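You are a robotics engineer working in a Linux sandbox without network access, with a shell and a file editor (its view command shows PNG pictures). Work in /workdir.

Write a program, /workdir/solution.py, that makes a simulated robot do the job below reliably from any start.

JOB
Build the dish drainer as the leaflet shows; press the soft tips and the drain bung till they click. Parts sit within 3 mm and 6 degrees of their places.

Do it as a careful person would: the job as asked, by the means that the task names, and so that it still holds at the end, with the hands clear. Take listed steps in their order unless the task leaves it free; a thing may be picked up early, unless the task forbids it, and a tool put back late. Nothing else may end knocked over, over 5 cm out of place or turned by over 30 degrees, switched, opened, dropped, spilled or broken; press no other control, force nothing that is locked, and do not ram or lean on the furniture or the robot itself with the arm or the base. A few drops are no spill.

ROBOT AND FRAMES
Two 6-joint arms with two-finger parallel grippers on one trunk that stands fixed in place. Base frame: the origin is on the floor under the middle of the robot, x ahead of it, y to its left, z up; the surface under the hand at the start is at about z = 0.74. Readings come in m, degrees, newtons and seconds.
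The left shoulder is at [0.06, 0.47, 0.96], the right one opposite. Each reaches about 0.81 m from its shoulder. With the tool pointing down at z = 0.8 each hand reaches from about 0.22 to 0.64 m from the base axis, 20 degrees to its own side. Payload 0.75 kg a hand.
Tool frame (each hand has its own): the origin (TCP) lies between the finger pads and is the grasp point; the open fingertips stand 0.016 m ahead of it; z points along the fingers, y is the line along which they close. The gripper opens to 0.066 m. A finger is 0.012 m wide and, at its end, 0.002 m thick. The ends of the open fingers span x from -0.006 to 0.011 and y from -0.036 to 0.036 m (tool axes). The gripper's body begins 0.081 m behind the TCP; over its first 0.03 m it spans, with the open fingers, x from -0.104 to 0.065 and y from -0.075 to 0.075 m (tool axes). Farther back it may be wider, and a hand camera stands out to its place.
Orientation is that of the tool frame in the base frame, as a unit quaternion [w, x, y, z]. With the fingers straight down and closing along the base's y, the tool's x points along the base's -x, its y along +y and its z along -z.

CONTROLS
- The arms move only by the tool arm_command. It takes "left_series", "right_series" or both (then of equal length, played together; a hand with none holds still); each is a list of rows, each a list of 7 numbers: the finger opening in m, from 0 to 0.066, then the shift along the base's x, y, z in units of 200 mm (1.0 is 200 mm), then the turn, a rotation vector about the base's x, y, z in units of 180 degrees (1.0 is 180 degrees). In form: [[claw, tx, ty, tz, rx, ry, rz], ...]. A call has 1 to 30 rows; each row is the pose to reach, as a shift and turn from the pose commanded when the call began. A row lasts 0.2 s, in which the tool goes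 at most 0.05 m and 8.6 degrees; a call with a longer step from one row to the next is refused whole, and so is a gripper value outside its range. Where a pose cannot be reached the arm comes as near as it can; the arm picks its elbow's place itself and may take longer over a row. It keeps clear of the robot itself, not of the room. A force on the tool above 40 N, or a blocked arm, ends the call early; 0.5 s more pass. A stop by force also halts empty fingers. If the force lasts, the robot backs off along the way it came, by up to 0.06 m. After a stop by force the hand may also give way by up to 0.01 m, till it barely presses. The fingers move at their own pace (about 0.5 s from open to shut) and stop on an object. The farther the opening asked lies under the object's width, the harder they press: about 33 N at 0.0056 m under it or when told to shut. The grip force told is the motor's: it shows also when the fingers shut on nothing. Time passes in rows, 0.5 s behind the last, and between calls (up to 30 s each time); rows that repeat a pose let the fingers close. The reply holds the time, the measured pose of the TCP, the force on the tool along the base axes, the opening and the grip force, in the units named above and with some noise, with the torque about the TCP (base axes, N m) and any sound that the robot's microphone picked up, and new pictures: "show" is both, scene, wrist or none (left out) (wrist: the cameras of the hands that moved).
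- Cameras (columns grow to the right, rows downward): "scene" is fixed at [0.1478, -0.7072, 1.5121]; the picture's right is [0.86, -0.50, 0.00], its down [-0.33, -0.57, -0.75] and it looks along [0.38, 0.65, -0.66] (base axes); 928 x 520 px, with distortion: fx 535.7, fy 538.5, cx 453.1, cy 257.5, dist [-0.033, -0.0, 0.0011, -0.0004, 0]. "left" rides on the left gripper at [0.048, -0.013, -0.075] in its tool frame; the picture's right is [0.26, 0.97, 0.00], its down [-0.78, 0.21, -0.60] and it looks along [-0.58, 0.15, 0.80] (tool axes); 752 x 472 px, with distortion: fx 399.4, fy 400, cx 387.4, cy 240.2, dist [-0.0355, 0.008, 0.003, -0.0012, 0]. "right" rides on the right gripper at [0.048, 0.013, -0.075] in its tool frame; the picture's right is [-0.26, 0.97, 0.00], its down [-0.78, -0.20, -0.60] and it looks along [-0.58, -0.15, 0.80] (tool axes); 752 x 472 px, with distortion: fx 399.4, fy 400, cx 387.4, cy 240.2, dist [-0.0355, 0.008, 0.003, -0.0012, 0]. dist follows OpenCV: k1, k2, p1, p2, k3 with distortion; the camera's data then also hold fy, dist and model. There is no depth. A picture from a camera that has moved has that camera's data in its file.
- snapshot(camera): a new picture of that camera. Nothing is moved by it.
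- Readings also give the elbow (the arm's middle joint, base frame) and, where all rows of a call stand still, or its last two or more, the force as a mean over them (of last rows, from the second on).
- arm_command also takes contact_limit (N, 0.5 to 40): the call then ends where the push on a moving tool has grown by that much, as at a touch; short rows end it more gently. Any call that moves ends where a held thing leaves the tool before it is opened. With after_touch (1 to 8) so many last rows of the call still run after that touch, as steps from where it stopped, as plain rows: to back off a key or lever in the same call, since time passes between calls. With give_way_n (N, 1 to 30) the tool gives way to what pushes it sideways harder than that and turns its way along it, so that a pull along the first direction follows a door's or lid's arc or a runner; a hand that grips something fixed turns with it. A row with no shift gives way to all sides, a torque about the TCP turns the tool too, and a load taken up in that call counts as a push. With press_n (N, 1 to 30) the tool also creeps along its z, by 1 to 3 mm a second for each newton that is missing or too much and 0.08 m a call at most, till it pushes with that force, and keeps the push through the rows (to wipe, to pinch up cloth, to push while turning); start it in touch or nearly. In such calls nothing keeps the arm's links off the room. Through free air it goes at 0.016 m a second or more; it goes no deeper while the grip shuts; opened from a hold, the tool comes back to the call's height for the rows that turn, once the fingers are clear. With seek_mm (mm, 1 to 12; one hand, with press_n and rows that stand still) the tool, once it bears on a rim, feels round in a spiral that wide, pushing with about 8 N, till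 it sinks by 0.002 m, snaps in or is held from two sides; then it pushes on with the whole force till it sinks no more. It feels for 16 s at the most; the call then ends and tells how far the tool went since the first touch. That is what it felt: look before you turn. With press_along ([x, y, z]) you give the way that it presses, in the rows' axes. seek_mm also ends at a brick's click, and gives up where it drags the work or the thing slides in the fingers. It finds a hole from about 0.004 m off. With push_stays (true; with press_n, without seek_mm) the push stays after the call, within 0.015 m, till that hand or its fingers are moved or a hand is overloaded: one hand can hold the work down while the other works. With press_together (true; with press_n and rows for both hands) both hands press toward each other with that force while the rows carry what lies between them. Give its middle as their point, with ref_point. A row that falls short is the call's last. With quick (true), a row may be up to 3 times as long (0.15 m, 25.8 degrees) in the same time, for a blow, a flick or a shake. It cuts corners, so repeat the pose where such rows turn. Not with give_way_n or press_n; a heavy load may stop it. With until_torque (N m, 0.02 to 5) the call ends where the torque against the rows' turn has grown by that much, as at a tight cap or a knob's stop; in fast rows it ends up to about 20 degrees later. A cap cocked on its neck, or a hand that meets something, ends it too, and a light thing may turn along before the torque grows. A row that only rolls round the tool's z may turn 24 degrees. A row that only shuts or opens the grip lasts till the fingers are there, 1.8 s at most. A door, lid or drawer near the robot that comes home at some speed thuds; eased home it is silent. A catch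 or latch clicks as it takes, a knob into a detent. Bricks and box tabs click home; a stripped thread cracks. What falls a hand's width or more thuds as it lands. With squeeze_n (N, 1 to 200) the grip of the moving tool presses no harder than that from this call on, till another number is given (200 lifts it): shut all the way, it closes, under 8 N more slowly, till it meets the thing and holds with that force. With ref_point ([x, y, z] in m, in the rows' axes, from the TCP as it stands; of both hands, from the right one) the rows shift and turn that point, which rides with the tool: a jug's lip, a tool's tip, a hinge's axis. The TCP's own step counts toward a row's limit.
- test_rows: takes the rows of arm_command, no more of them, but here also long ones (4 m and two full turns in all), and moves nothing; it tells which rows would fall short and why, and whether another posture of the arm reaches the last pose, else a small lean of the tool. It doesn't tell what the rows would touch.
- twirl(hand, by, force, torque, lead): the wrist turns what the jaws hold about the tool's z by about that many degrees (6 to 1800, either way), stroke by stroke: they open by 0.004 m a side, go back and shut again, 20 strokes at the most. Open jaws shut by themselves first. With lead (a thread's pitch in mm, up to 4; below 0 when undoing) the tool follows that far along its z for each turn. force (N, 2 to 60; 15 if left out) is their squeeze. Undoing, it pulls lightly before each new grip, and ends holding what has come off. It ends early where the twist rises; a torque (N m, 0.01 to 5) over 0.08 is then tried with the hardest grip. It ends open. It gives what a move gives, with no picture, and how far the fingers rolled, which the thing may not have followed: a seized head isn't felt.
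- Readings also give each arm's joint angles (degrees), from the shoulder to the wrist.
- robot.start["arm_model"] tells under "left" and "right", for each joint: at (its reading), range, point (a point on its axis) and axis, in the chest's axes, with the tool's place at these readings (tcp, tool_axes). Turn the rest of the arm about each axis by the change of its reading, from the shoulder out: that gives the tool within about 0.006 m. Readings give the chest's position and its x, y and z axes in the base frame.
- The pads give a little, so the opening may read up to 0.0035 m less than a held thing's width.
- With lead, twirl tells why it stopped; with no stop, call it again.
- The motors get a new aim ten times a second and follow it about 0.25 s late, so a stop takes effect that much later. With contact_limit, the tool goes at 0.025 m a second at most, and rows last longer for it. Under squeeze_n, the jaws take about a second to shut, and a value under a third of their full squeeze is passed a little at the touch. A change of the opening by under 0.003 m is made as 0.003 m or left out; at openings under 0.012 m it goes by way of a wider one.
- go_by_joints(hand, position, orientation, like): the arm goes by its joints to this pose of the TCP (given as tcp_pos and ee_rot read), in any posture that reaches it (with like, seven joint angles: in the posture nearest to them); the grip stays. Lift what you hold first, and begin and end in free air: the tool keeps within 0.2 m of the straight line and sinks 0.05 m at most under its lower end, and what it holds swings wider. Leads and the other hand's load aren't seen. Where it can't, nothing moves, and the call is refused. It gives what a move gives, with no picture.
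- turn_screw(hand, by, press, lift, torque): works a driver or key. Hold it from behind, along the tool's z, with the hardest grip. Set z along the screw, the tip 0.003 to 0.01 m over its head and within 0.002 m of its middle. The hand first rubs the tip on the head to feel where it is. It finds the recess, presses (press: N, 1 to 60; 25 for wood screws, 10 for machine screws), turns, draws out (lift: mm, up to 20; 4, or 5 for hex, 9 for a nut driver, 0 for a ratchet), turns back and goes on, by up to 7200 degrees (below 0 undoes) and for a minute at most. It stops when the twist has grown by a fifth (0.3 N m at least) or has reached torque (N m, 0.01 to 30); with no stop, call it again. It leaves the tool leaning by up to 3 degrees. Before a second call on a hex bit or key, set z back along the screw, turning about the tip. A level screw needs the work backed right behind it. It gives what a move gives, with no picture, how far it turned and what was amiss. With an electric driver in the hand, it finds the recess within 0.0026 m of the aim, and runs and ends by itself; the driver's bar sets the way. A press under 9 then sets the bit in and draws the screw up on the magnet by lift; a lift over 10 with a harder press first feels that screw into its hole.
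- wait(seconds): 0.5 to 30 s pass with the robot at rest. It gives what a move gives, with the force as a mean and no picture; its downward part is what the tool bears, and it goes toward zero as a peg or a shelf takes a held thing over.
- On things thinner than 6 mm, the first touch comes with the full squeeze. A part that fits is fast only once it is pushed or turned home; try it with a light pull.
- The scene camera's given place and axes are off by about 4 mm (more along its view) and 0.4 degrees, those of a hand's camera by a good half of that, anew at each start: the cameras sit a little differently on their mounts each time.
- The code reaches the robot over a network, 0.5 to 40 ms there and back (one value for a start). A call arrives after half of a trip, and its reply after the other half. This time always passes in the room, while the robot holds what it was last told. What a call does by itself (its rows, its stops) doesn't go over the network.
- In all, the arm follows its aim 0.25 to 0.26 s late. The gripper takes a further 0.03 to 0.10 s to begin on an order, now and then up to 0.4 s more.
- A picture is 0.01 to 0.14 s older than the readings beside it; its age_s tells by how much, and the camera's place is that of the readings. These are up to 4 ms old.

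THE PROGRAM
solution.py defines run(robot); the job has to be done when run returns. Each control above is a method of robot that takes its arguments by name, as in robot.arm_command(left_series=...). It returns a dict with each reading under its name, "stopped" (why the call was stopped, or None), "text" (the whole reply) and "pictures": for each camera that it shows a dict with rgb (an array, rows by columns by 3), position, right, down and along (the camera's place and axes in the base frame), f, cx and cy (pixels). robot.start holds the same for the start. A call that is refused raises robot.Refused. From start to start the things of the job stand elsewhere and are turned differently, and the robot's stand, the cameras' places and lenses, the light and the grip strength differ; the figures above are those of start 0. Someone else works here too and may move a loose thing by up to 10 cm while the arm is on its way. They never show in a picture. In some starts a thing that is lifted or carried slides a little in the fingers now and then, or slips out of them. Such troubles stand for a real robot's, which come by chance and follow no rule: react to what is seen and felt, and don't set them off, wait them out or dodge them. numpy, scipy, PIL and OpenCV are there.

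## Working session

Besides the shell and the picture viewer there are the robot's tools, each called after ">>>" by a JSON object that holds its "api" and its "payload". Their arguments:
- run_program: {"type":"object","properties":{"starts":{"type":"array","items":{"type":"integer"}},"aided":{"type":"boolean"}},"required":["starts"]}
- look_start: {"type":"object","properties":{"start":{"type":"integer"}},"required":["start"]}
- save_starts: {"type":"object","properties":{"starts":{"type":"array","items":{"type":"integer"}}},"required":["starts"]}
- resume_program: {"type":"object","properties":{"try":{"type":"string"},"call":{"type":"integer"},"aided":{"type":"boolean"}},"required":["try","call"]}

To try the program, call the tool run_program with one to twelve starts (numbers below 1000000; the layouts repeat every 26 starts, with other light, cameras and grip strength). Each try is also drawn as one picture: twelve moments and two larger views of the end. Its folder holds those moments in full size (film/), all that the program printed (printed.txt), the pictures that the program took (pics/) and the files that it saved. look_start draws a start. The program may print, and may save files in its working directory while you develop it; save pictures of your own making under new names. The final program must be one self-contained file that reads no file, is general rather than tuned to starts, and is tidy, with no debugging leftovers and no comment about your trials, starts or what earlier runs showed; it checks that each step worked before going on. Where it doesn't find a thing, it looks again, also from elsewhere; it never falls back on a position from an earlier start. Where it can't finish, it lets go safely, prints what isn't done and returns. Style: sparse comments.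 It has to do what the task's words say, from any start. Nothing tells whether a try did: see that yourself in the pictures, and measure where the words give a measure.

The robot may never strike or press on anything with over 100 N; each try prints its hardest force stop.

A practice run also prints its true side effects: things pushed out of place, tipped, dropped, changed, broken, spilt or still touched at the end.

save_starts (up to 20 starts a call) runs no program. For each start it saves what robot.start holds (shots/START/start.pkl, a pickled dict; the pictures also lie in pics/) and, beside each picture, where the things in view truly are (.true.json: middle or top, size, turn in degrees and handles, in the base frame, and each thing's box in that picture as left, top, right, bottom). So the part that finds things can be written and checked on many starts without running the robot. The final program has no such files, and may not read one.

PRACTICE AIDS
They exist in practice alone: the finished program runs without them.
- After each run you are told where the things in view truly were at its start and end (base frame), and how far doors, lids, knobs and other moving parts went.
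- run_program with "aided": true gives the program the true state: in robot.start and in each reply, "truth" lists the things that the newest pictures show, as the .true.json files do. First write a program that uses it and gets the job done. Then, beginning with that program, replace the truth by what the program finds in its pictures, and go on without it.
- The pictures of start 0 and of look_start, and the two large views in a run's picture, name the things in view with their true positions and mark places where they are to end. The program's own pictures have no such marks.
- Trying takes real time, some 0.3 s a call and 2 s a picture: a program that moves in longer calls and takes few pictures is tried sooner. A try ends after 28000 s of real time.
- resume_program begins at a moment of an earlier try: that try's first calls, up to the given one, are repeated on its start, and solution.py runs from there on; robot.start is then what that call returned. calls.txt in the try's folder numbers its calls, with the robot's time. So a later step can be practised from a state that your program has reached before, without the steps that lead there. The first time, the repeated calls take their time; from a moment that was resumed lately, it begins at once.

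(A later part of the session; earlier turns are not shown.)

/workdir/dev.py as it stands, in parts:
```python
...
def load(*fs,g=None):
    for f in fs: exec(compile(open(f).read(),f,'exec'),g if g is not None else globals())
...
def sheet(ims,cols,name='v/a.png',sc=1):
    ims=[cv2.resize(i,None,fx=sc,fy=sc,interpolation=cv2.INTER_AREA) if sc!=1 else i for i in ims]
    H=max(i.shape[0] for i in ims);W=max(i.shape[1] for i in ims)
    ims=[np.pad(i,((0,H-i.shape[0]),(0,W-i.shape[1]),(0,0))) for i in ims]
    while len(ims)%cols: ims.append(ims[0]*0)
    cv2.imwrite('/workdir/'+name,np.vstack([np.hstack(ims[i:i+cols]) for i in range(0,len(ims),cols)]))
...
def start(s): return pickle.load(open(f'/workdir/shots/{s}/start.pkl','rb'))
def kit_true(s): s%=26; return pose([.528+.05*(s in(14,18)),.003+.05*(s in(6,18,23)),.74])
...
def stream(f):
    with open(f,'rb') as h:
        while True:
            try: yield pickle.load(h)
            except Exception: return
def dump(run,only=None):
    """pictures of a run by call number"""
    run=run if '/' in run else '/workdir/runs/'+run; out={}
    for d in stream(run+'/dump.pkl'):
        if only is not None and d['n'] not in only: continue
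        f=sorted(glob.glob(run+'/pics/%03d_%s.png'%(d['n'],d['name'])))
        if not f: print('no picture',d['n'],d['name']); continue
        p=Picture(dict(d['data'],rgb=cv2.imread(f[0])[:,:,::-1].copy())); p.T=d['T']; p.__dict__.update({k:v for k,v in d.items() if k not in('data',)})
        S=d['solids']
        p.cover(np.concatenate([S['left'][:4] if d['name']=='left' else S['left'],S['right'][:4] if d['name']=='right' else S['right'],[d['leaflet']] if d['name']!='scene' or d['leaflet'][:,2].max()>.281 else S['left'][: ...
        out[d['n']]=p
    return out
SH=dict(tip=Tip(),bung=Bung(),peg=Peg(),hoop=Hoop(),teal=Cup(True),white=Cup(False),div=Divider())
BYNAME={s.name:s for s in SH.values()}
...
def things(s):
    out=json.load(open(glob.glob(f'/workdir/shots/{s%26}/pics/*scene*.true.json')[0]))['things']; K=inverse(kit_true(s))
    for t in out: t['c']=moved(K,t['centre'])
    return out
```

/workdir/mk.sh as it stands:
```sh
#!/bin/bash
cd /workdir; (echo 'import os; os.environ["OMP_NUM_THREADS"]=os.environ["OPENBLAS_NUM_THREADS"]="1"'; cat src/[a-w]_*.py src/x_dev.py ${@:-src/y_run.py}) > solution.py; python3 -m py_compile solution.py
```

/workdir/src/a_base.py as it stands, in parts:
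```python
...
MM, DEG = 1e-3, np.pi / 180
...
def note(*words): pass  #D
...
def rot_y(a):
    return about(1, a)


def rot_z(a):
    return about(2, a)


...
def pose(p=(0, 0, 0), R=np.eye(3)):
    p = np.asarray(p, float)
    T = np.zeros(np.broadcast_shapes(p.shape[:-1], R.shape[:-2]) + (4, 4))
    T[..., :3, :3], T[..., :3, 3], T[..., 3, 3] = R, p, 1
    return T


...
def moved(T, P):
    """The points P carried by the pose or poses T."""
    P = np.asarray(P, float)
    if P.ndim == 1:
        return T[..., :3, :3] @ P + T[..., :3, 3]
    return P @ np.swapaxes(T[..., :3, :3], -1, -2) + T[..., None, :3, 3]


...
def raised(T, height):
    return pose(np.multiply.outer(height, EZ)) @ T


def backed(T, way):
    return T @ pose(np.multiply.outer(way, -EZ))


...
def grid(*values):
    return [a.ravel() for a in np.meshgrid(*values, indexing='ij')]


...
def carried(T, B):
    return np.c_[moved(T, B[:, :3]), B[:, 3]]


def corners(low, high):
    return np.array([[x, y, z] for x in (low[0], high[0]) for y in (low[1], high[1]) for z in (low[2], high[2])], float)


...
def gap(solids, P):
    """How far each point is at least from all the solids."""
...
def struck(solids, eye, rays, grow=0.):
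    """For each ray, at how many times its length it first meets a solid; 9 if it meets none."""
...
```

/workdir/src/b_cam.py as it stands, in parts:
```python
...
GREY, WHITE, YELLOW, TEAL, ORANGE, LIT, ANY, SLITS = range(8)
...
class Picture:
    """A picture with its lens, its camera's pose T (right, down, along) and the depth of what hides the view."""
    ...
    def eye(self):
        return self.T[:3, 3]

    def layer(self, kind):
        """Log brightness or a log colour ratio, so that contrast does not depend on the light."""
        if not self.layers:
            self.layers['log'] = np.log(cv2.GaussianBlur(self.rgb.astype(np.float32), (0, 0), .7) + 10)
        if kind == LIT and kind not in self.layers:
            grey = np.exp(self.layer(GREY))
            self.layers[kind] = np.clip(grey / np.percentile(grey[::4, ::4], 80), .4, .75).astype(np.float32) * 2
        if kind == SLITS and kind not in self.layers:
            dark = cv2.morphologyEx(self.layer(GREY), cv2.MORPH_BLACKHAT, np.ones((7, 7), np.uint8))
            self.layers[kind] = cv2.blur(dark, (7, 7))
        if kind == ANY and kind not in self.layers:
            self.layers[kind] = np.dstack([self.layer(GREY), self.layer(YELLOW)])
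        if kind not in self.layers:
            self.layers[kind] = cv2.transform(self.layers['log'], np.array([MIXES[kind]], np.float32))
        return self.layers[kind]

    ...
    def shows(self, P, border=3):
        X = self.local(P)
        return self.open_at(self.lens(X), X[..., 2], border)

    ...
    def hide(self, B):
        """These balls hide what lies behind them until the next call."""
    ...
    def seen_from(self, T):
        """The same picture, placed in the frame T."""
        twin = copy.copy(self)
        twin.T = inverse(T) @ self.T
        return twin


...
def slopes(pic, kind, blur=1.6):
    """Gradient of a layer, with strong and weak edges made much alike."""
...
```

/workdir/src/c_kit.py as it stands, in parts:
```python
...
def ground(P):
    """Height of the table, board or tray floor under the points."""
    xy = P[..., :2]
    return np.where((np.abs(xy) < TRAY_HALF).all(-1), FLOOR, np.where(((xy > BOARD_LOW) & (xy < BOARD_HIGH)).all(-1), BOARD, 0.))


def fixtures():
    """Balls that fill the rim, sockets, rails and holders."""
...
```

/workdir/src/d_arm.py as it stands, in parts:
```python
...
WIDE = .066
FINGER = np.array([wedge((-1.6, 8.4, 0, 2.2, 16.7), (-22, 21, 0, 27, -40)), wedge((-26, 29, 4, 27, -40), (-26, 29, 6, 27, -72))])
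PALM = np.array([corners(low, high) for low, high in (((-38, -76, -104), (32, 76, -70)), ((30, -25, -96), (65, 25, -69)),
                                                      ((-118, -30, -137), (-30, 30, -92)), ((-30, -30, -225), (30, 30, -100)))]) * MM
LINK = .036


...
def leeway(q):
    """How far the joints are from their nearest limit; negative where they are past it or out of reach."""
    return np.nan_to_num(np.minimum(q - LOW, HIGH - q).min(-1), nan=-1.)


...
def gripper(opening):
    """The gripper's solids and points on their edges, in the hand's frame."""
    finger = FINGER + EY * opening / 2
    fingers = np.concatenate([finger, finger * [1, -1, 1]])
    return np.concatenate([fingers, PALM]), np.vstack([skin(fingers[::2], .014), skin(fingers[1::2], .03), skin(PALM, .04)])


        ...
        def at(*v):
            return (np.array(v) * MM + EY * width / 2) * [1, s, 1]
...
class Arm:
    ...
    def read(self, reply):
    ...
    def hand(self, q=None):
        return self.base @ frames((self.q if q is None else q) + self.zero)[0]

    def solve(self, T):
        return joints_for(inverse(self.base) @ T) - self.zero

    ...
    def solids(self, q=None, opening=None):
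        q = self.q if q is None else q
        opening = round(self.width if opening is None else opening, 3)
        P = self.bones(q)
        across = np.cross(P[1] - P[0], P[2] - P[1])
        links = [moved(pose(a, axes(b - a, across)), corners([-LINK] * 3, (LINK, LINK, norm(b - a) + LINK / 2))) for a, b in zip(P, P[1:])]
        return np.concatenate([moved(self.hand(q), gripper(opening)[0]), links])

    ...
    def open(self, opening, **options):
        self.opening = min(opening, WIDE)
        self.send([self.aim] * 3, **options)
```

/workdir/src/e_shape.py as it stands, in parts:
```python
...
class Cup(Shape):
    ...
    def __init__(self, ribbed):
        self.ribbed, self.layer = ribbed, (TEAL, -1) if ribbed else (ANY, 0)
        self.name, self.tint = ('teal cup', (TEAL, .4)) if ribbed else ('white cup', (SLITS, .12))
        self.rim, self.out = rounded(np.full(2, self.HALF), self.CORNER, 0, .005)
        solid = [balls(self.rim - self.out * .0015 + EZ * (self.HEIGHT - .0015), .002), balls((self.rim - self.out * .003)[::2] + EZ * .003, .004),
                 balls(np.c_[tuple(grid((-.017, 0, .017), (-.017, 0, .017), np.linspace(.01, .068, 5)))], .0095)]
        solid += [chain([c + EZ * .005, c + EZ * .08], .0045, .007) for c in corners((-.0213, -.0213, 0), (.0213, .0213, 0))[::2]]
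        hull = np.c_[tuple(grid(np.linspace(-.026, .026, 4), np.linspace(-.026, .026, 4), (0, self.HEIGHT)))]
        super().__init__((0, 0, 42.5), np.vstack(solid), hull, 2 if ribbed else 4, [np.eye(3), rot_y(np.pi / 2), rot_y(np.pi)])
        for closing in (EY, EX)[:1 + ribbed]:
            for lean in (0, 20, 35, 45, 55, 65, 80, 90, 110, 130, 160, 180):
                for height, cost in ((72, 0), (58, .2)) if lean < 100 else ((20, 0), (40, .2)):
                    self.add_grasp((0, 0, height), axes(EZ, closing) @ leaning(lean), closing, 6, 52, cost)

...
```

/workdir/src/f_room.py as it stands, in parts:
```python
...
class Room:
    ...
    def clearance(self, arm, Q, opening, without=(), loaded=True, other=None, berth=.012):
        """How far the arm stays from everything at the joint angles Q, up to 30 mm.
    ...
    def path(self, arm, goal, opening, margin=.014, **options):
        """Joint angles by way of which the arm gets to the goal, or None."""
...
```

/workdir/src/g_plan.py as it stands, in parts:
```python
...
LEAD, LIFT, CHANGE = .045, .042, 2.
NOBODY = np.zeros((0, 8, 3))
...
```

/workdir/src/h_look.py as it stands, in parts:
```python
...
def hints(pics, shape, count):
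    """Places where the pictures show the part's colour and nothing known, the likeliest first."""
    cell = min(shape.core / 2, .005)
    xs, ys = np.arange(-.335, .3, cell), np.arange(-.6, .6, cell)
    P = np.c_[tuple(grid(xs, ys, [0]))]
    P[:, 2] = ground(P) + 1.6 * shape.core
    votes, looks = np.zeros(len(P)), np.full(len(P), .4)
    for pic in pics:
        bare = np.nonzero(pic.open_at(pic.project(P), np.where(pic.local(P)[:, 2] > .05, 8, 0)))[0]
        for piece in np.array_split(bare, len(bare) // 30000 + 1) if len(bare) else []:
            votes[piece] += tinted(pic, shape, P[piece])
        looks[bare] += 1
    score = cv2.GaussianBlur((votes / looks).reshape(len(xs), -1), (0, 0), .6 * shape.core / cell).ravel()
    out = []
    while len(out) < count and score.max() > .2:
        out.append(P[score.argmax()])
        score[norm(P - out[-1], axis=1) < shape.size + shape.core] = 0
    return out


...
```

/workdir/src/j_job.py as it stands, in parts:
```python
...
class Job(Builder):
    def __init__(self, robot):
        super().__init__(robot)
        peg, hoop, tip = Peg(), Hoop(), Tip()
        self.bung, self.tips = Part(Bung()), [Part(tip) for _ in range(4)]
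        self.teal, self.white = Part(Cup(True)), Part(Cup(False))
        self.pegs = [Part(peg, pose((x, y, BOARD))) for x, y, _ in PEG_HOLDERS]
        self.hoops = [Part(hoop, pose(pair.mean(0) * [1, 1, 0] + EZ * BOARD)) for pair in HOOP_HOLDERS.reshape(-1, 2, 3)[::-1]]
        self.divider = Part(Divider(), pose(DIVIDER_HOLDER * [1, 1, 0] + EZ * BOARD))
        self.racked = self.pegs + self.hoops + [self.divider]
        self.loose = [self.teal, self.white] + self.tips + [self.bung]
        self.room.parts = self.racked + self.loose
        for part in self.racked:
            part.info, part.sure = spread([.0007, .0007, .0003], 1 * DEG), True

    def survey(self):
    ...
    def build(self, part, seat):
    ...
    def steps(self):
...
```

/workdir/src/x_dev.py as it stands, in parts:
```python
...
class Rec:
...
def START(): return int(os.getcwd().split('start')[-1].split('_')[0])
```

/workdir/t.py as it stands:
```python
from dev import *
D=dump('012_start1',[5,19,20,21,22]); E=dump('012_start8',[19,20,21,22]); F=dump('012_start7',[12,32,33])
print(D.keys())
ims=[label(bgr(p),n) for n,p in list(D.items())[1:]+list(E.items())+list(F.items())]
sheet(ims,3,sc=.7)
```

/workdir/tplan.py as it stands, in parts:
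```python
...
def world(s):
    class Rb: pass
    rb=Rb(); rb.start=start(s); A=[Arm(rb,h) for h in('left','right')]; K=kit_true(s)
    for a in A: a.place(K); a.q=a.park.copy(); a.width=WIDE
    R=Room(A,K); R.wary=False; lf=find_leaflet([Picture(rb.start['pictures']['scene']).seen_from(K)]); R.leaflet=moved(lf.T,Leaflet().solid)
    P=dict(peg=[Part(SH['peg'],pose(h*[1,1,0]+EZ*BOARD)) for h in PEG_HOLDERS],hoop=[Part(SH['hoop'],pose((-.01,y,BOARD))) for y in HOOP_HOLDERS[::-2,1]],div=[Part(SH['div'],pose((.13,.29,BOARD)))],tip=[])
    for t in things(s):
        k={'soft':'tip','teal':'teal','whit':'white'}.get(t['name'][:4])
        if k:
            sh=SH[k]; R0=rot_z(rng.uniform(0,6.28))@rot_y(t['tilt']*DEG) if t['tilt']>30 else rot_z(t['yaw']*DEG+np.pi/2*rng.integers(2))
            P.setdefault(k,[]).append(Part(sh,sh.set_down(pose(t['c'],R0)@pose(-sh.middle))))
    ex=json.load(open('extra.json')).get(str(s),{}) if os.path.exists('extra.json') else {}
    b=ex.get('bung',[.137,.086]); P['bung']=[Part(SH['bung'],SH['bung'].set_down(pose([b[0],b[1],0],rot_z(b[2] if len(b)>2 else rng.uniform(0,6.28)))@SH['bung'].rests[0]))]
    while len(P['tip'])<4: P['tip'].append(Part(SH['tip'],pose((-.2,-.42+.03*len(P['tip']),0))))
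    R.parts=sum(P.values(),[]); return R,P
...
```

```bash
cd /workdir && python3 - <<'E'
s=open('dev.py').read()
s=s.replace("""    for d in stream(run+'/dump.pkl'):
        if only is not None and d['n'] not in only: continue
        f=sorted(glob.glob(run+'/pics/%03d_%s.png'%(d['n'],d['name'])))
        if not f: print('no picture',d['n'],d['name']); continue
""","""    files=sorted((f for f in glob.glob(run+'/pics/*.png') if not os.path.basename(f).startswith('000')),key=lambda f:int(os.path.basename(f).split('_')[0])); k=0
    for d in stream(run+'/dump.pkl'):
        j=k
        while j<len(files) and not(files[j].endswith(d['name']+'.png') and np.allclose(json.load(open(files[j][:-3]+'json'))['position'],d['data']['position'],atol=2e-4)): j+=1
        if j==len(files): print('no picture',d['n'],d['name']); continue
        f=[files[j]]; k=j+1
        if only is not None and d['n'] not in only: continue
""")
open('dev.py','w').write(s)
E
python3 t.py
```

```text
dict_keys([5, 19, 20, 21, 22])
```

View /workdir/v/a.png

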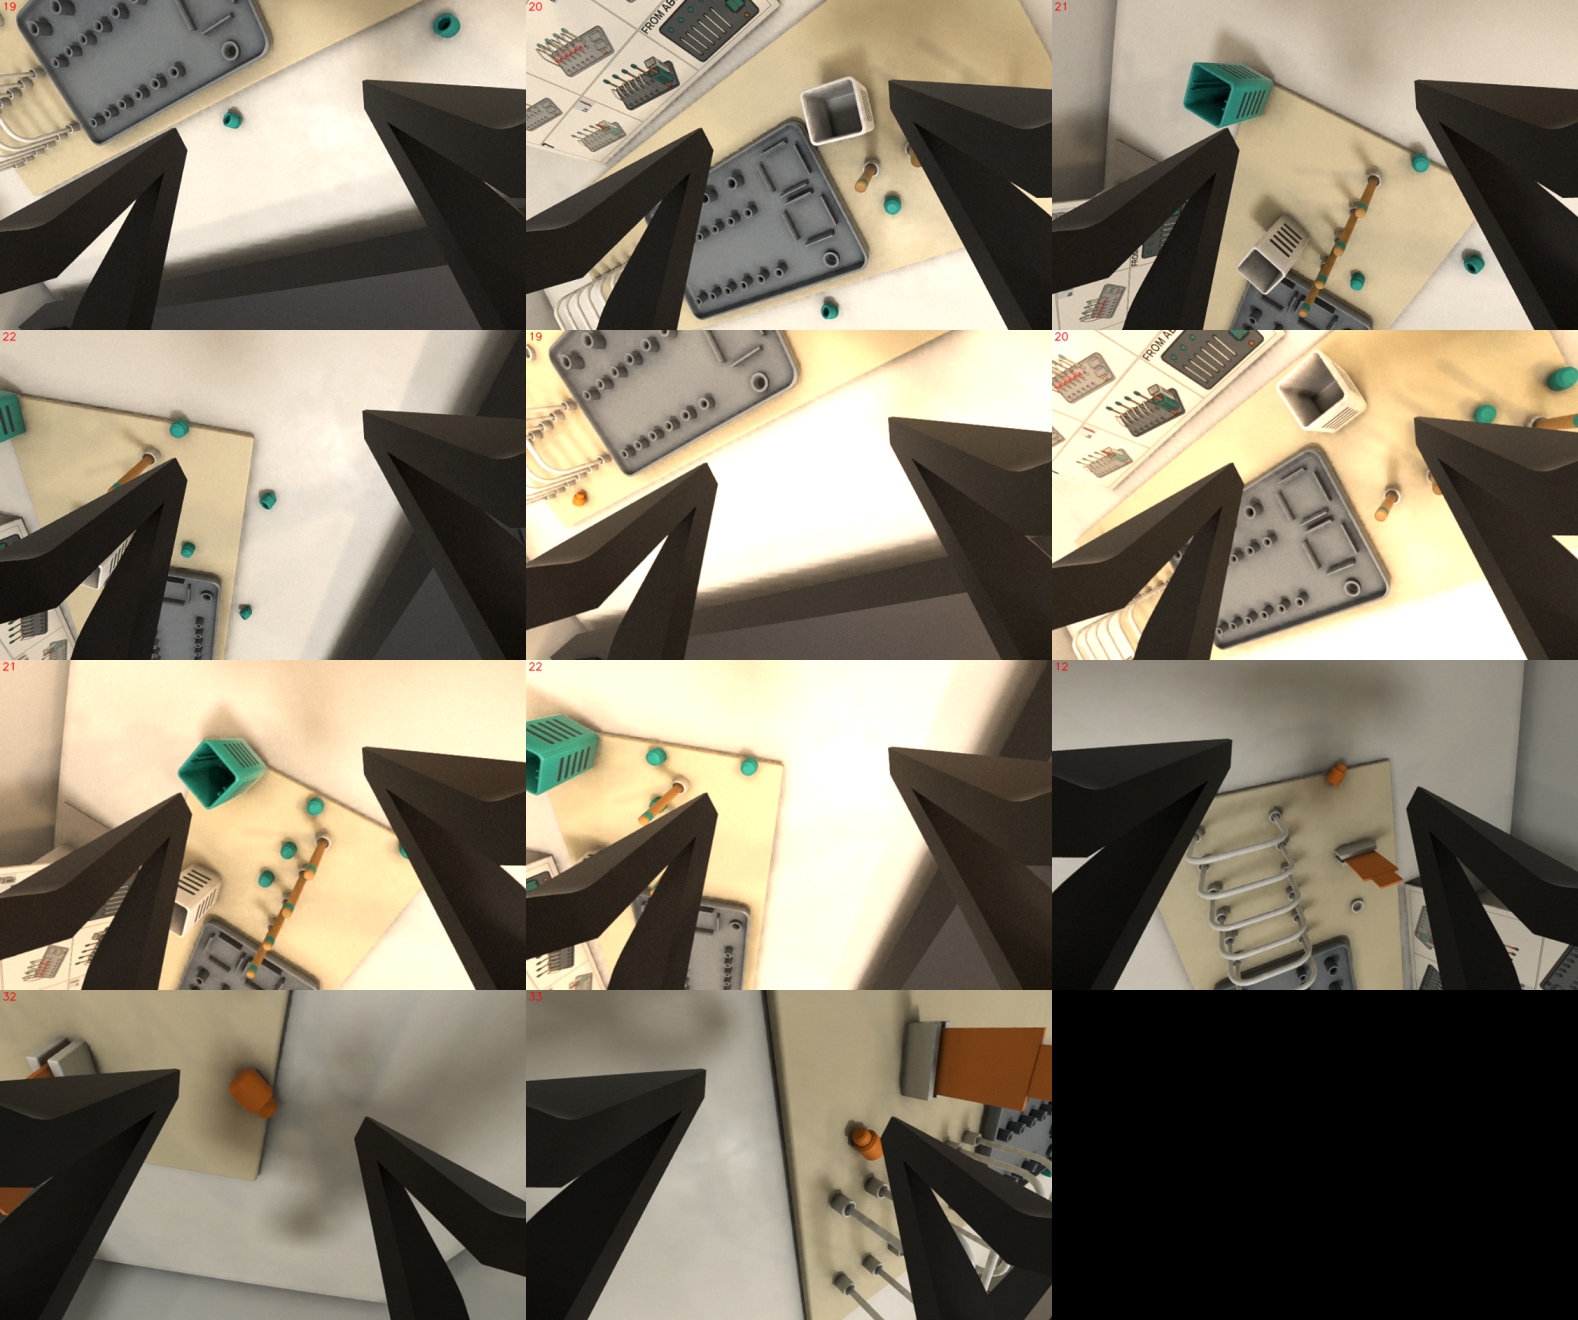

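```bash
cd /workdir && python3 - <<'E'
s=open('src/b_cam.py').read()
s=s.replace("""            dark = cv2.morphologyEx(self.layer(GREY), cv2.MORPH_BLACKHAT, np.ones((7, 7), np.uint8))
            self.layers[kind] = cv2.blur(dark, (7, 7))
""","""            self.layers[kind] = cv2.blur((slopes(self, GREY, 1.) ** 2).sum(2), (11, 11))
""").replace("SLITS","BUSY")
open('src/b_cam.py','w').write(s)
s=open('src/e_shape.py').read().replace("(SLITS, .12)","(BUSY, .15)")
open('src/e_shape.py','w').write(s)
E
cat > t.py <<'E'
from dev import *
ims=[]
for s in (0,1,7,8,15,22):
    D=dump('012_start%d'%s,[5,10,11,12,13,19,20,21,22,24]); last=D.pop(24); V=list(D.values())
    B=np.vstack([fixtures()]+[carried(T,BYNAME[n].solid) for n,T in last.parts if T is not None and n!='white cup'])
    for p in V: p.hide(B)
    t=time.process_time(); H=hints(V,SH['white'],5)
    print(s,[t['c']*1e3 for t in things(s) if t['name'].startswith('white')],[np.round(h[:2]*1e3).tolist() for h in H],time.process_time()-t)
    if s in(1,8): ims+=[np.dstack([np.clip(p.layer(BUSY)*400,0,255).astype(np.uint8)]*2+[cv2.resize((p.front<8).astype(np.uint8)*150,(p.w,p.h))]) for p in (D[5],D[20],D[21])]
sheet(ims,3,sc=.6)
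E
python3 t.py
```

```text
0 [array([ 101., -434.,   48.])] [[-335.0, -20.0], [-335.0, -100.0], [-335.0, 60.0], [85.0, -445.0], [-335.0, -180.0]] 0.15089783
1 [array([  74., -210.,   54.])] [[-335.0, -15.0], [75.0, -230.0], [-335.0, -95.0], [-335.0, 65.0], [-335.0, -175.0]] 0.11272819700000003
7 [array([163., -78.,  54.])] [[140.0, -95.0], [190.0, -35.0], [195.0, 45.0], [255.0, -210.0], [210.0, -125.0]] 0.11095365299999993
8 [array([ 128., -199.,   54.])] [[125.0, -210.0], [-335.0, -15.0], [-335.0, 65.0], [-335.0, -95.0], [95.0, -140.0]] 0.11586716399999997
15 [array([  84., -469.,   26.])] [[-335.0, 5.0], [-335.0, 100.0], [-335.0, -75.0], [95.0, -465.0], [-335.0, 180.0]] 0.11710647500000038
22 [array([ 226., -343.,   50.])] [[195.0, -340.0], [-335.0, -20.0], [-335.0, 150.0], [295.0, -365.0], [-335.0, 70.0]] 0.11888345900000008
```

```bash
cd /workdir && python3 - <<'E'
s=open('src/h_look.py').read()
s=s.replace("xs, ys = np.arange(-.335, .3, cell), np.arange(-.6, .6, cell)","xs, ys = np.arange(1.5 * shape.size - .345, .3, cell), np.arange(shape.size - .6, .6 - shape.size, cell)")
open('src/h_look.py','w').write(s)
s=open('src/j_job.py').read()
s=s.replace("self.loose = [self.teal, self.white] + self.tips + [self.bung]","self.loose = [self.teal] + self.tips + [self.bung, self.white]")
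open('src/j_job.py','w').write(s)
import json
ex=json.load(open('extra.json')); print(ex)
import numpy as np
for s,(x,y,a,b) in {0:(137.3,85.8,-.99,-.17),1:(118.4,416.2,-.95,-.32),7:(119.7,398.3,-.72,-.69),8:(-86.8,291.5,-.48,.88),15:(-35.3,395,.15,.99),22:(-95.9,352.2,0,-1)}.items():
    ex[str(s)]={'bung':[x/1e3,y/1e3,float(np.arctan2(b,a))]}
json.dump(ex,open('extra.json','w'))
E
cat > src/y_run.py <<'E'
def run(robot):
    job = Job(Rec(robot))
    job.survey()
    want = ['', 'bung', 'peg tip', 'hoop', 'white teal divider'][START() // 26 % 5]
    for part, seat in job.steps():
        if want and seat.name.split()[0] not in want:
            continue
        note('=====', seat.name)
        try:
            job.build(part, seat)
        except Exception:
            note(traceback.format_exc())
            break
    note('cpu', time.process_time())
E
./mk.sh; (python3 tplan.py 0 $(seq 0 2 25) > /tmp/p0.txt 2>&1 &); python3 tplan.py 0 $(seq 1 2 25) > /tmp/p1.txt 2>&1; sleep 10; sort -n /tmp/p0.txt /tmp/p1.txt
```

```text
{'0': {'bung': [0.13892939694102363, 0.08690264708573053]}, '1': {'bung': [0.11896711139569038, 0.4184977972901452]}, '2': {}, '3': {'bung': [-0.0894090889104536, 0.3577411430922294]}, '4': {}, '5': {'bung': [0.1419853197355228, 0.24788193443064085]}, '6': {'bung': [-0.07059454284160074, 0.40238485359328013]}, '7': {}, '8': {'bung': [-0.0859185489263185, 0.2903827964466048]}, '9': {'bung': [0.17342647969110808, 0.2555808595492256]}, '10': {'bung': [-0.13627390873503017, -0.01789158783128086]}, '11': {'bung': [-0.05246622993523641, 0.41938949717664065]}, '12': {'bung': [0.002838443468759072, 0.39615875248197013]}, '13': {'bung': [-0.13450924619691107, 0.1588334383556938]}, '14': {'bung': [0.1569705168433511, 0.21829374115343816]}, '15': {}, '16': {'bung':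 [-0.09714821164280954, 0.22503399677948474]}, '17': {'bung': [0.1864087746863364, 0.3615704146784875]}, '18': {'bung': [0.10450931306733711, 0.26300262959362986]}, '19': {'bung': [0.2147020198413425, 0.3278855624682607]}, '20': {'bung': [0.1975974755610443, 0.28547353531935565]}, '21': {'bung': [0.1799195235394252, 0.12690442193027884]}, '22': {'bung': [-0.09570820646550016, 0.34649714959462796]}, '23': {'bung': [0.17002907577433768, 0.23582040527990122]}, '24': {'bung': [0.17111855706299595, 0.1756357954425567]}, '25': {'bung': [0.17339331067805144, 0.22682568892925564]}}
0 FAILPICK R2 R1 R5> R1 R3 R2 R5_L1 R2 L1 L1 L1 L1 L1 L1 R1 R1 L4> 18s
1 L11_R3 R2 R1 R5> R1 R7_L2 R2 R5_L1 R2 L1 L1 L1 L1 L1 L1 R1 R1 L4> 30s
2 L17_L8_R3 R2 R1 R5> R1 R3 R2 R5_L1 R2 L1 L1 L1 L1 L1 L1 R1 R1 L4> 30s
3 L5 R2 R1 R5> R1 R3 L5_L2 R5_L1 R2 L1 L1 L1 L1 L1 L1 R1 R1 L4> 27s
4 FAILPICK R2 R1 R5> R1 R3 R3 R5_L1 R2 L1 L1 L1 L1 L1 L1 R2 R1 L4> 17s
5 FAILPICK R2 R1 R5> R1 R3 R3 R7_L2 R2 L1 L1 L1 L1 L1 L1 R1 R1 L4> 17s
6 L8_R3 R4> R2 R4> R1 R5_L1 R3 R5_L1 R2 L1 L1 L1 L1 L1 L1 R1 R4_R1 L2 32s
7 L8_R3 R2 R1 R5> R1 R3 R2 R5_L1 R2 L1 L1 L1 L1 L1 L1 R2 FAILPICK L4> 21s
8 L5 R2 R1 R5> R1 R4 R2 R5_L1 R2 L1 L1 L1 L1 L1 L1 R1 R1 L4> 18s
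9 FAILPICK R2 R1 R5> R1 R5_L1 R2 R5_L1 R2 L1 L1 L1 L1 L1 L1 R1 R1 L4> 26s
10 R8_R3 R2 R1 R5> R1 R3 R2 R5_L1 R2 L1 L1 L1 L1 L1 L1 R1 R1 L4> 21s
11 L10_R3 R2 R1 R5> R1 R5 R2 R5_L1 R2 L1 L1 L1 L1 L1 L1 R1 R1 L4> 24s
12 L9_R3 R2 R1 R5> R1 R5_L1 R2 R5_L1 R2 L1 L1 L1 L1 L1 L1 R1 FAILPICK L4> 28s
13 L8_R3 R2 R1 R5> R1 R3 R2 R5_L1 R2 L1 L1 L1 L1 L1 L1 R1 R4_R1 L4> 22s
14 FAILPICK R4> R2 R4> R1 R5_L2 R2 R5_L2 R2 L2 L2 L1 L1 L1 L1 FAILPICK R1 L4> 20s
15 L9_R4 R2 R1 R5> R1 R3 R2 R6_L1 R2 L1 L1 L1 L1 L1 L1 R1 FAILPICK L4> 19s
16 L9_R3 R2 R1 R5> R1 R3 R7_L2 R7_L2 R2 L1 L1 L1 L1 L1 L1 R1 R4_R1 L4> 28s
17 L5 R2 R1 R5> R1 R3 R2 R5_L1 R2 L1 L1 L1 L1 L1 L1 R1 R1 L4> 17s
18 FAILPICK R4> R4> R4> R2 R5_L2 R5_L2 R5_L2 R2 L1 L1 L1 L1 L1 L1 R2 FAILPICK L4> 26s
19 FAILPICK R2 R1 R5> R1 R3 R5_R2 R5_L1 R2 L1 L1 L1 L1 L1 L1 R1 R4_R1 L4> 24s
20 FAILPICK R2 R1 R5> R1 R3 R2 R6_L1 R2 L1 L1 L1 L1 L1 L1 R1 R1 L4> 16s
21 FAILPICK R2 R1 R5> R1 FAILPICK R2 R5_L1 R2 L1 L1 L1 L1 L1 L1 R1 R1 L4> 19s
22 L10_R3 R2 R1 R5> R1 R3 R7_R2 R5_L1 R2 L1 L1 L1 L1 L1 L1 R5_R1 R1 L4> 27s
23 FAILPICK R4> R2 R4> R1 FAILPICK R4 R5_L1 R2 L1 L1 L1 L1 L1 L1 R1 R1 L2 19s
25 FAILPICK R2 R1 R5> R1 R3 R2 R5_L1 R2 L1 L1 L1 L1 L1 L1 R1 FAILPICK L4> 16s
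```

```bash
cd /workdir && grep -A12 Traceback /tmp/p0.txt | tail -14; cat > t.py <<'E'
from tplan import *
for s in (0,4,5,9,14,18,19,20,21,23,25):
    R,P=world(s); part=P['bung'][0]; c=moved(part.T,[0,0,.016])
    out=[]
    for arm in R.arms:
        tilt,bear,roll,flip=grid(np.arange(20,86,5)*DEG,np.arange(-90,91,7.5)*DEG,np.arange(-30,31,10)*DEG,(0,np.pi))
        Rr=rot_z(bear)@rot_y(np.pi-tilt)@rot_z(roll+flip); H=pose(c-Rr@np.array([.003,0,.0125]),Rr)
        Q=arm.solve(H); lw=leeway(Q); ok=lw>.5*DEG
        if not ok.any(): out.append('%s unreachable %.1f'%(arm.name,lw.max()/DEG)); continue
        cl=R.clearance(arm,Q[ok],.03,[part],False,NOBODY); k=cl>.0012
        Q2=arm.solve(np.stack([backed(H[ok],LEAD),raised(H[ok],LIFT)])); k2=k&(leeway(Q2)>.5*DEG).all(0)
        k3=k2.copy()
        if k2.any(): k3[k2]=R.clearance(arm,Q2[:,k2].reshape(-1,6),.03,[part],False,NOBODY).reshape(2,-1).min(0)>.0022
        out.append('%s reach %d clear %d (best %.1f) lead %d %d'%(arm.name,ok.sum(),k.sum(),cl.max()*1e3,k2.sum(),k3.sum())+(' tilt %s bear %s roll %s'%tuple((int(round(a[ok][k3].min()/DEG)),int(round(a[ok][k3].max()/DEG))) for a in (tilt,bear,roll)) if k3.any() else ''))
    print(s,np.round(c*1e3),'leaf x %.0f'%(R.leaflet[:,0].min()*1e3),out)
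E
python3 t.py
```

```text
0 [134.  85.  20.] leaf x 216 ['left reach 515 clear 2 (best 1.7) lead 2 1 tilt (40, 40) bear (-22, -22) roll (0, 0)', 'right unreachable -57.3']
4 [134.  84.  20.] leaf x 221 ['left reach 493 clear 1 (best 1.7) lead 1 1 tilt (40, 40) bear (-22, -22) roll (0, 0)', 'right unreachable -57.3']
5 [145. 248.  20.] leaf x 223 ['left reach 2040 clear 1 (best 1.8) lead 1 0', 'right unreachable -57.3']
9 [173. 252.  20.] leaf x 231 ['left reach 1401 clear 0 (best -0.7) lead 0 0', 'right unreachable -57.3']
14 [156. 222.  20.] leaf x 209 ['left reach 431 clear 0 (best -2.5) lead 0 0', 'right unreachable -57.3']
18 [107. 265.  20.] leaf x 211 ['left reach 2246 clear 0 (best -6.9) lead 0 0', 'right unreachable -57.3']
19 [212. 330.   8.] leaf x 224 ['left reach 790 clear 0 (best -1.4) lead 0 0', 'right unreachable -57.3']
20 [196. 283.  20.] leaf x 221 ['left reach 1124 clear 0 (best -7.7) lead 0 0', 'right unreachable -57.3']
21 [182. 130.  20.] leaf x 205 ['left reach 85 clear 2 (best 1.5) lead 0 0', 'right unreachable -57.3']
23 [167. 236.  20.] leaf x 214 ['left reach 1854 clear 6 (best 1.7) lead 6 0', 'right unreachable -57.3']
25 [171. 230.  20.] leaf x 230 ['left reach 1269 clear 1 (best 1.5) lead 1 0', 'right unreachable -57.3']
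```

```bash
cd /workdir && cat /tmp/p0.txt | tail -5 | cut -c1-200; python3 - <<'E'
import numpy as np
h=np.load('hull.npy'); print(h.shape,h.dtype,h.min(0) if h.ndim==2 else '',h.max(0) if h.ndim==2 else '')
E
ls runs old | tr '\n' ' '; grep -l hull.npy old/*
```

```text
16 L9_R3 R2 R1 R5> R1 R3 R7_L2 R7_L2 R2 L1 L1 L1 L1 L1 L1 R1 R4_R1 L4> 28s
18 FAILPICK R4> R4> R4> R2 R5_L2 R5_L2 R5_L2 R2 L1 L1 L1 L1 L1 L1 R2 FAILPICK L4> 26s
20 FAILPICK R2 R1 R5> R1 R3 R2 R6_L1 R2 L1 L1 L1 L1 L1 L1 R1 R1 L4> 16s
22 L10_R3 R2 R1 R5> R1 R3 R7_R2 R5_L1 R2 L1 L1 L1 L1 L1 L1 R5_R1 R1 L4> 27s
24 FAILPICK R2 R1 R5> R1 R3 R2 R5_L1 R2 L1 L1 L1 L1 L1 L1 R1 R1 L4> 15s
(165792, 3) float64 [-0.125  -0.0765 -0.2175] [0.0625 0.0765 0.015 ]
old: conv.py dev.py lib0.py m0.py mk.py src0 t1.py t10.py t11.py t12.py t13.py t14.py t15.py t16.py t17.py t18.py t19.py t2.py t3.py t4.py t5.py t6.py t7.py t8.py t9.py x_tour.py y_run.py  runs: 002_start1 004_start0 005_start0 005_start1 006_start0 006_start18 006_start3 007_start1 008_start1 008_start2 009_start0 010_start0 011_start0 012_start0 012_start1 012_start15 012_start22 012_start7 012_start8 old0 old18 old3 grep: old/src0: Is a directory
```

```bash
cd /workdir && cat > t.py <<'E'
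from dev import *
h=np.load('hull.npy')*1e3
ims=[]
S=gripper(WIDE)[0]*1e3
for a,b in((0,2),(1,2),(0,1)):
    im=np.full((560,500,3),255,np.uint8); f=lambda P:np.c_[250+P[:,a]*2,(60-P[:,b]*2) if b==2 else 280-P[:,b]*2].astype(int)
    uv=f(h); cnt=np.zeros((560,500)); np.add.at(cnt,(np.clip(uv[:,1],0,559),np.clip(uv[:,0],0,499)),1); cnt=cv2.dilate(cnt,np.ones((5,5)))
    im[cnt>0]=(200-np.clip(cnt[cnt>0]*3,0,200))[:,None]
    for C in S: cv2.polylines(im,[cv2.convexHull(f(C))],True,(0,0,255),1)
    ims.append(im)
sheet(ims,3)
D=dump('012_start0')
im=cv2.imread('runs/012_start0/film.png'); print(im.shape)
E
python3 t.py; ls runs/012_start0/film runs/010_start0/pics | head -60 | tr '\n' ' '
```

```text
(1000, 1280, 3)
runs/010_start0/pics: 000_left.json 000_left.png 000_right.json 000_right.png 000_scene.json 000_scene.png 007_left.json 007_left.png 010_left.json 010_left.png 012_left.json 012_left.png 015_left.json 015_left.png 019_right.json 019_right.png 021_right.json 021_right.png 024_left.json 024_left.png 027_right.json 027_right.png 032_right.json 032_right.png 037_right.json 037_right.png 042_right.json 042_right.png 047_right.json 047_right.png 052_right.json 052_right.png 057_right.json 057_right.png 061_right.json 061_right.png 069_left.json 069_left.png 075_left.json 075_left.png 080_left.json 080_left.png 085_right.json 085_right.png 088_right.json 088_right.png 090_right.json 090_right.png 092_right.json 092_right.png 095_right.json 095_right.png 097_right.json 097_right.png 099_right.json 099_right.png 102_right.json 102_right.png 104_right.json 
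```

View /workdir/runs/012_start0/film.png

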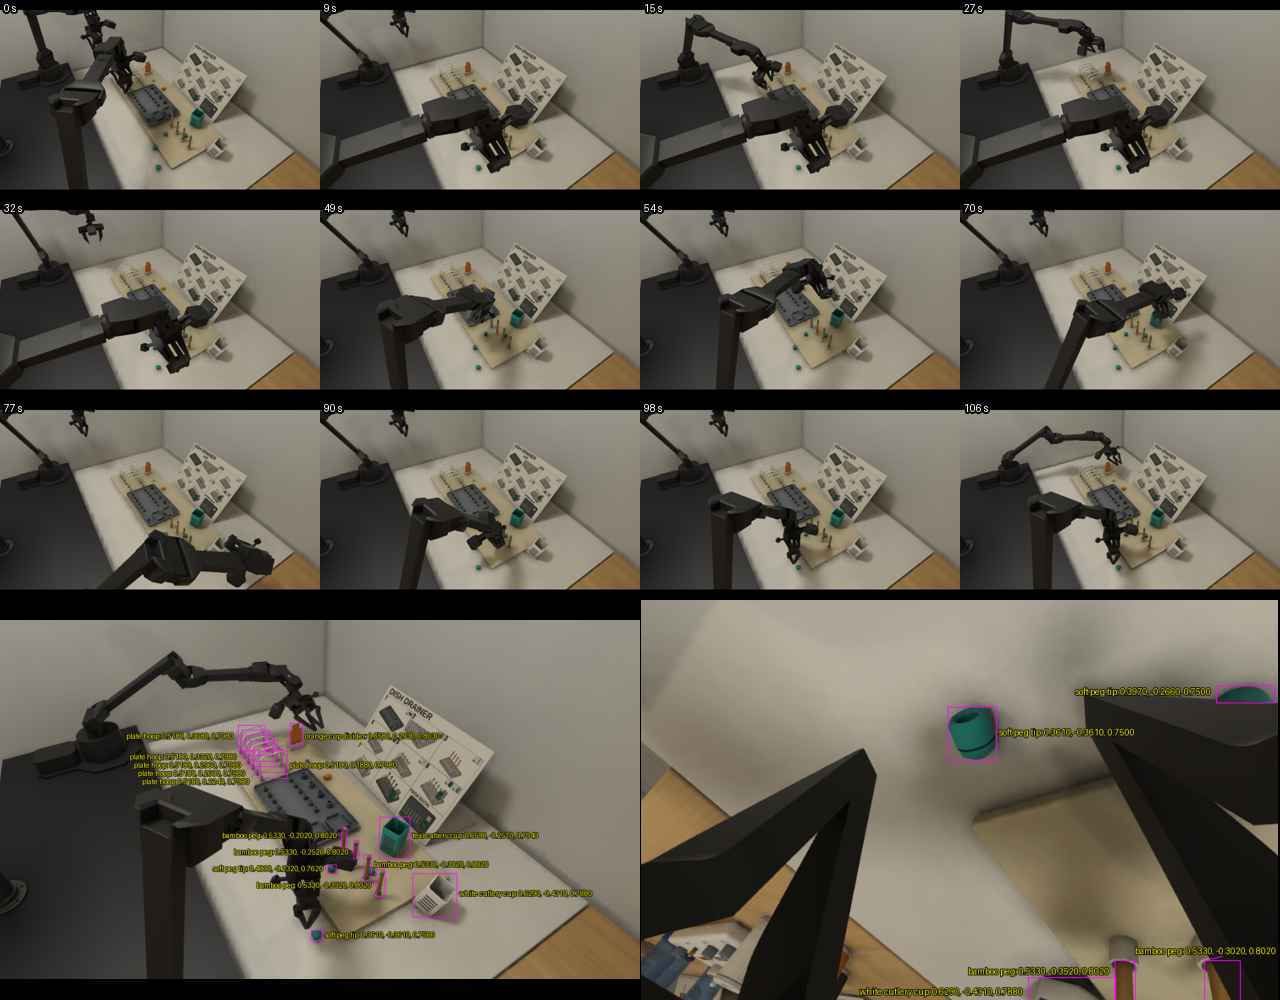

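View /workdir/v/a.png

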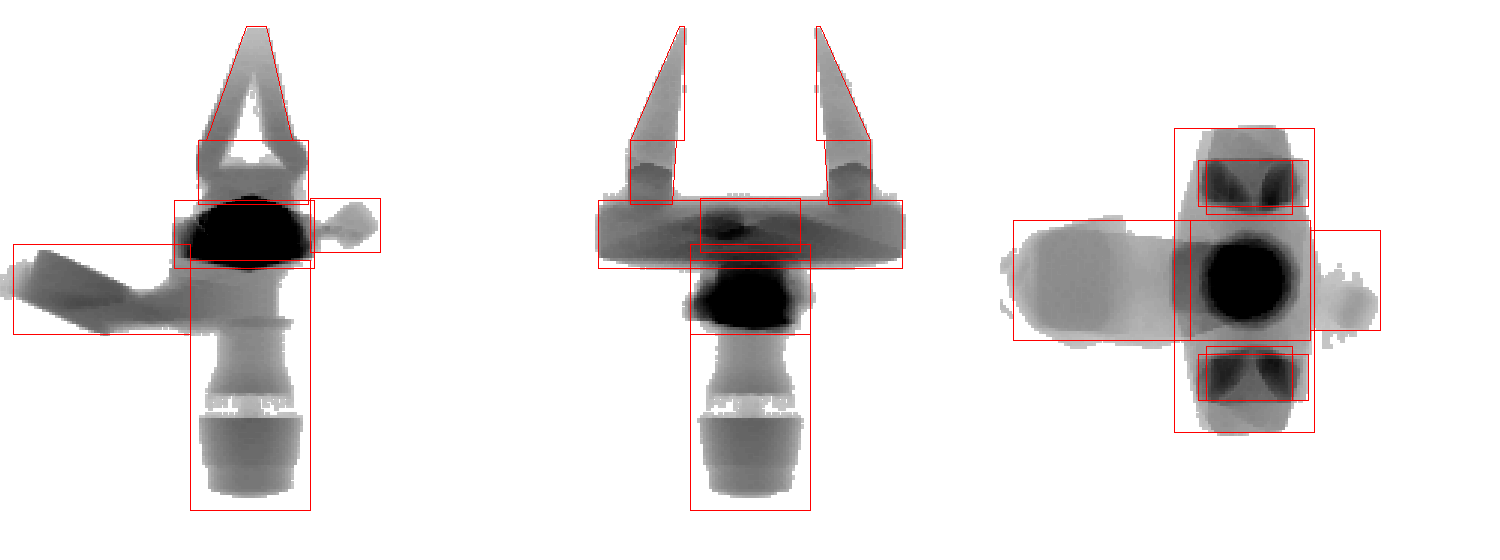

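```bash
cd /workdir && python3 - <<'E'
s=open('src/d_arm.py').read()
a=s.index("PALM = "); b=s.index("LINK =")
s=s[:a]+'''PALM = np.array([corners(low, high) for low, high in (
    ((-23, -76, -102), (22, 76, -72)), ((-38, -40, -104), (31, 40, -73)), ((30, -25, -96), (65, 25, -70)),
    ((-118, -30, -137), (-30, 30, -94)), ((-30, -30, -225), (30, 30, -100)))]) * MM
'''+s[b:]
open('src/d_arm.py','w').write(s)
E
cat > t.py <<'E'
from tplan import *
for s in (0,5,9,14,18,19,20,21,23,24,25):
    R,P=world(s); part=P['bung'][0]; c=moved(part.T,[0,0,.016]); g=ground(c)
    arm=R.arms[0]
    tilt,bear,roll,flip=grid(np.arange(10,86,5)*DEG,np.arange(-100,101,7.5)*DEG,np.arange(-60,61,10)*DEG,(0,np.pi))
    Rr=rot_z(bear)@rot_y(np.pi-tilt)@rot_z(roll+flip); H=pose(c-Rr@np.array([.003,0,.0125]),Rr)
    low=moved(H,gripper(.028)[0][[0,2]].reshape(-1,3))[...,2].min(1); up=np.maximum(0,g+.002-low); H=raised(H,up)
    Q=arm.solve(H); lw=leeway(Q); ok=(lw>.5*DEG)&(up<.0035)
    out=[]
    for name,wo in (('all',[]),('-div',P['div']),('-hoops',P['hoop'])):
        R.floors[:,:,2]-=.01
        cl=R.clearance(arm,Q[ok],.028,[part]+wo,False,NOBODY); k=cl>.002
        Q2=arm.solve(np.stack([backed(H[ok],.03),raised(H[ok],.02)])); k2=k&(leeway(Q2)>.5*DEG).all(0)
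        k3=k2.copy()
        if k2.any(): k3[k2]=R.clearance(arm,Q2[:,k2].reshape(-1,6),.028,[part]+wo,False,NOBODY).reshape(2,-1).min(0)>.002
        R.floors[:,:,2]+=.01
        i=np.nonzero(ok)[0][cl.argmax()]
        out.append('%s: %d %d (best %.1f t%.0f b%.0f r%.0f f%.0f)'%(name,k.sum(),k3.sum(),cl.max()*1e3,tilt[i]/DEG,bear[i]/DEG,roll[i]/DEG,flip[i]))
    print(s,np.round(c*1e3),ok.sum(),*out)
E
python3 t.py
```

```text
0 [134.  85.  20.] 221 all: 16 11 (best 7.1 t35 b-32 r-20 f3) -div: 16 11 (best 7.1 t35 b-32 r-20 f3) -hoops: 18 17 (best 7.1 t35 b-32 r-20 f3)
5 [142. 244.  20.] 1331 all: 12 9 (best 5.8 t20 b20 r-50 f0) -div: 321 318 (best 12.0 t15 b-32 r30 f3) -hoops: 123 122 (best 12.0 t35 b35 r-20 f0)
9 [175. 252.  20.] 669 all: 0 0 (best 0.8 t50 b20 r-10 f0) -div: 170 158 (best 12.0 t25 b-40 r20 f3) -hoops: 5 3 (best 3.5 t55 b20 r10 f0)
14 [157. 215.  20.] 149 all: 0 0 (best -2.4 t45 b-2 r-10 f0) -div: 5 0 (best 5.5 t40 b-25 r-10 f0) -hoops: 1 1 (best 2.5 t50 b-2 r-10 f0)
18 [101. 262.  20.] 1676 all: 0 0 (best -1.9 t15 b-18 r-60 f0) -div: 0 0 (best 0.7 t15 b-40 r-60 f3) -hoops: 296 296 (best 12.0 t20 b28 r-30 f0)
19 [217. 330.   8.] 312 all: 19 19 (best 6.9 t50 b-40 r-10 f0) -div: 89 81 (best 10.4 t40 b-25 r-10 f0) -hoops: 19 19 (best 6.9 t50 b-40 r-10 f0)
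20 [195. 288.  20.] 504 all: 0 0 (best -3.4 t55 b-55 r-10 f0) -div: 100 99 (best 12.0 t30 b-32 r-20 f0) -hoops: 0 0 (best -3.4 t55 b-55 r-10 f0)
21 [179. 124.  20.] 48 all: 5 3 (best 7.3 t50 b-40 r0 f0) -div: 5 3 (best 7.3 t50 b-40 r0 f0) -hoops: 5 3 (best 7.3 t50 b-40 r0 f0)
23 [172. 238.  20.] 930 all: 30 15 (best 11.9 t45 b35 r-10 f0) -div: 371 324 (best 12.3 t25 b-48 r0 f0) -hoops: 48 46 (best 12.0 t45 b35 r-10 f0)
24 [170. 179.  20.] 351 all: 53 21 (best 12.0 t35 b-25 r20 f0) -div: 95 57 (best 12.0 t35 b-40 r-20 f0) -hoops: 90 79 (best 12.3 t35 b-10 r0 f3)
25 [171. 230.  20.] 587 all: 7 1 (best 7.6 t45 b20 r-10 f0) -div: 180 140 (best 12.0 t30 b-10 r0 f0) -hoops: 19 17 (best 8.5 t50 b20 r0 f0)
```

```bash
cd /workdir && cat > t.py <<'E'
from tplan import *
R,P=world(0); arm=R.arms[1]; sc=Picture(start(0)['pictures']['scene']).seen_from(kit_true(0))
X=np.c_[tuple(grid(np.arange(-.25,.25,.02),np.arange(-.52,.5,.02),[.03]))]; X=X[sc.shows(X)]
out=[]
for q1,q2,q3,q5 in zip(*grid(np.arange(-60,61,10),np.arange(-70,11,10),np.arange(90,151,10),(30,55,80,100))):
    q=np.array([q1,q2,q3,0,q5,0])*DEG; S=arm.solids(q,WIDE); hid=(struck(S,sc.eye,X-sc.eye,.005)<1).mean(); H=arm.hand(q)
    out.append((round(hid,3),q1,q2,q3,q5,np.round(moved(kit_true(0),H[:3,3]),2).tolist(),round(float(R.clearance(arm,q[None],WIDE)[0]),3),round(float(gap(S,sc.eye[None])[0]),2)))
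out.sort(key=lambda o:o[0]+.0003*(abs(o[1])+abs(o[2]+25)+abs(o[3]-115)))
for o in [o for o in out if o[6]>.02][:14]: print(*o)
print([o for o in out if o[1:5]==(0,-20,110,80)])
E
python3 t.py
```

```text
0.0 0 -70 110 80 [0.16, -0.47, 1.25] 0.03 0.15
0.0 0 -70 110 100 [0.12, -0.47, 1.2] 0.03 0.18
0.0 0 -50 90 30 [0.25, -0.47, 1.5] 0.03 0.14
0.0 10 -40 90 30 [0.34, -0.42, 1.46] 0.03 0.17
0.0 -10 -70 110 80 [0.16, -0.49, 1.25] 0.03 0.18
0.0 -10 -70 110 100 [0.12, -0.48, 1.2] 0.03 0.17
0.0 -10 -50 90 30 [0.25, -0.5, 1.5] 0.03 0.14
0.0 0 -70 100 30 [0.12, -0.47, 1.48] 0.03 0.16
0.0 0 -70 100 80 [0.14, -0.47, 1.31] 0.03 0.16
0.0 0 -70 100 100 [0.1, -0.47, 1.25] 0.03 0.16
0.0 0 -60 90 30 [0.15, -0.47, 1.52] 0.03 0.16
0.0 0 -60 90 55 [0.18, -0.47, 1.44] 0.03 0.16
0.0 0 -60 90 100 [0.13, -0.47, 1.29] 0.03 0.13
0.0 10 -70 110 80 [0.16, -0.45, 1.25] 0.03 0.14
[(np.float64(0.584), np.int64(0), np.int64(-20), np.int64(110), np.int64(80), [0.35, -0.47, 1.07], 0.03, 0.21)]
```

```bash
cd /workdir && cat >> t.py <<'E'
print()
for o in [o for o in out if o[6]>.02 and o[2]>=-50 and o[5][2]<1.25][:14]: print(*o)
E
python3 t.py | tail -14
```

```text
0.0 -60 -20 120 30 [0.26, -0.82, 1.08] 0.03 0.2
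0.0 -60 -20 120 55 [0.23, -0.76, 1.03] 0.03 0.25
0.0 -60 -20 120 80 [0.18, -0.69, 1.01] 0.03 0.26
0.0 -60 -20 120 100 [0.15, -0.63, 1.02] 0.03 0.26
0.003 -60 -30 120 30 [0.25, -0.79, 1.15] 0.03 0.15
0.003 -60 -30 120 55 [0.22, -0.74, 1.09] 0.03 0.16
0.003 -60 -30 120 80 [0.18, -0.67, 1.05] 0.03 0.22
0.003 -60 -30 120 100 [0.14, -0.61, 1.05] 0.03 0.23
0.0 -60 -30 130 30 [0.23, -0.77, 1.07] 0.03 0.22
0.0 -60 -30 130 55 [0.2, -0.71, 1.02] 0.03 0.24
0.0 -60 -30 130 80 [0.16, -0.64, 1.0] 0.03 0.28
0.0 -60 -30 130 100 [0.12, -0.58, 1.01] 0.03 0.28
0.0 -60 -20 130 30 [0.24, -0.78, 1.01] 0.03 0.24
0.0 -60 -20 130 55 [0.2, -0.72, 0.97] 0.03 0.29
```

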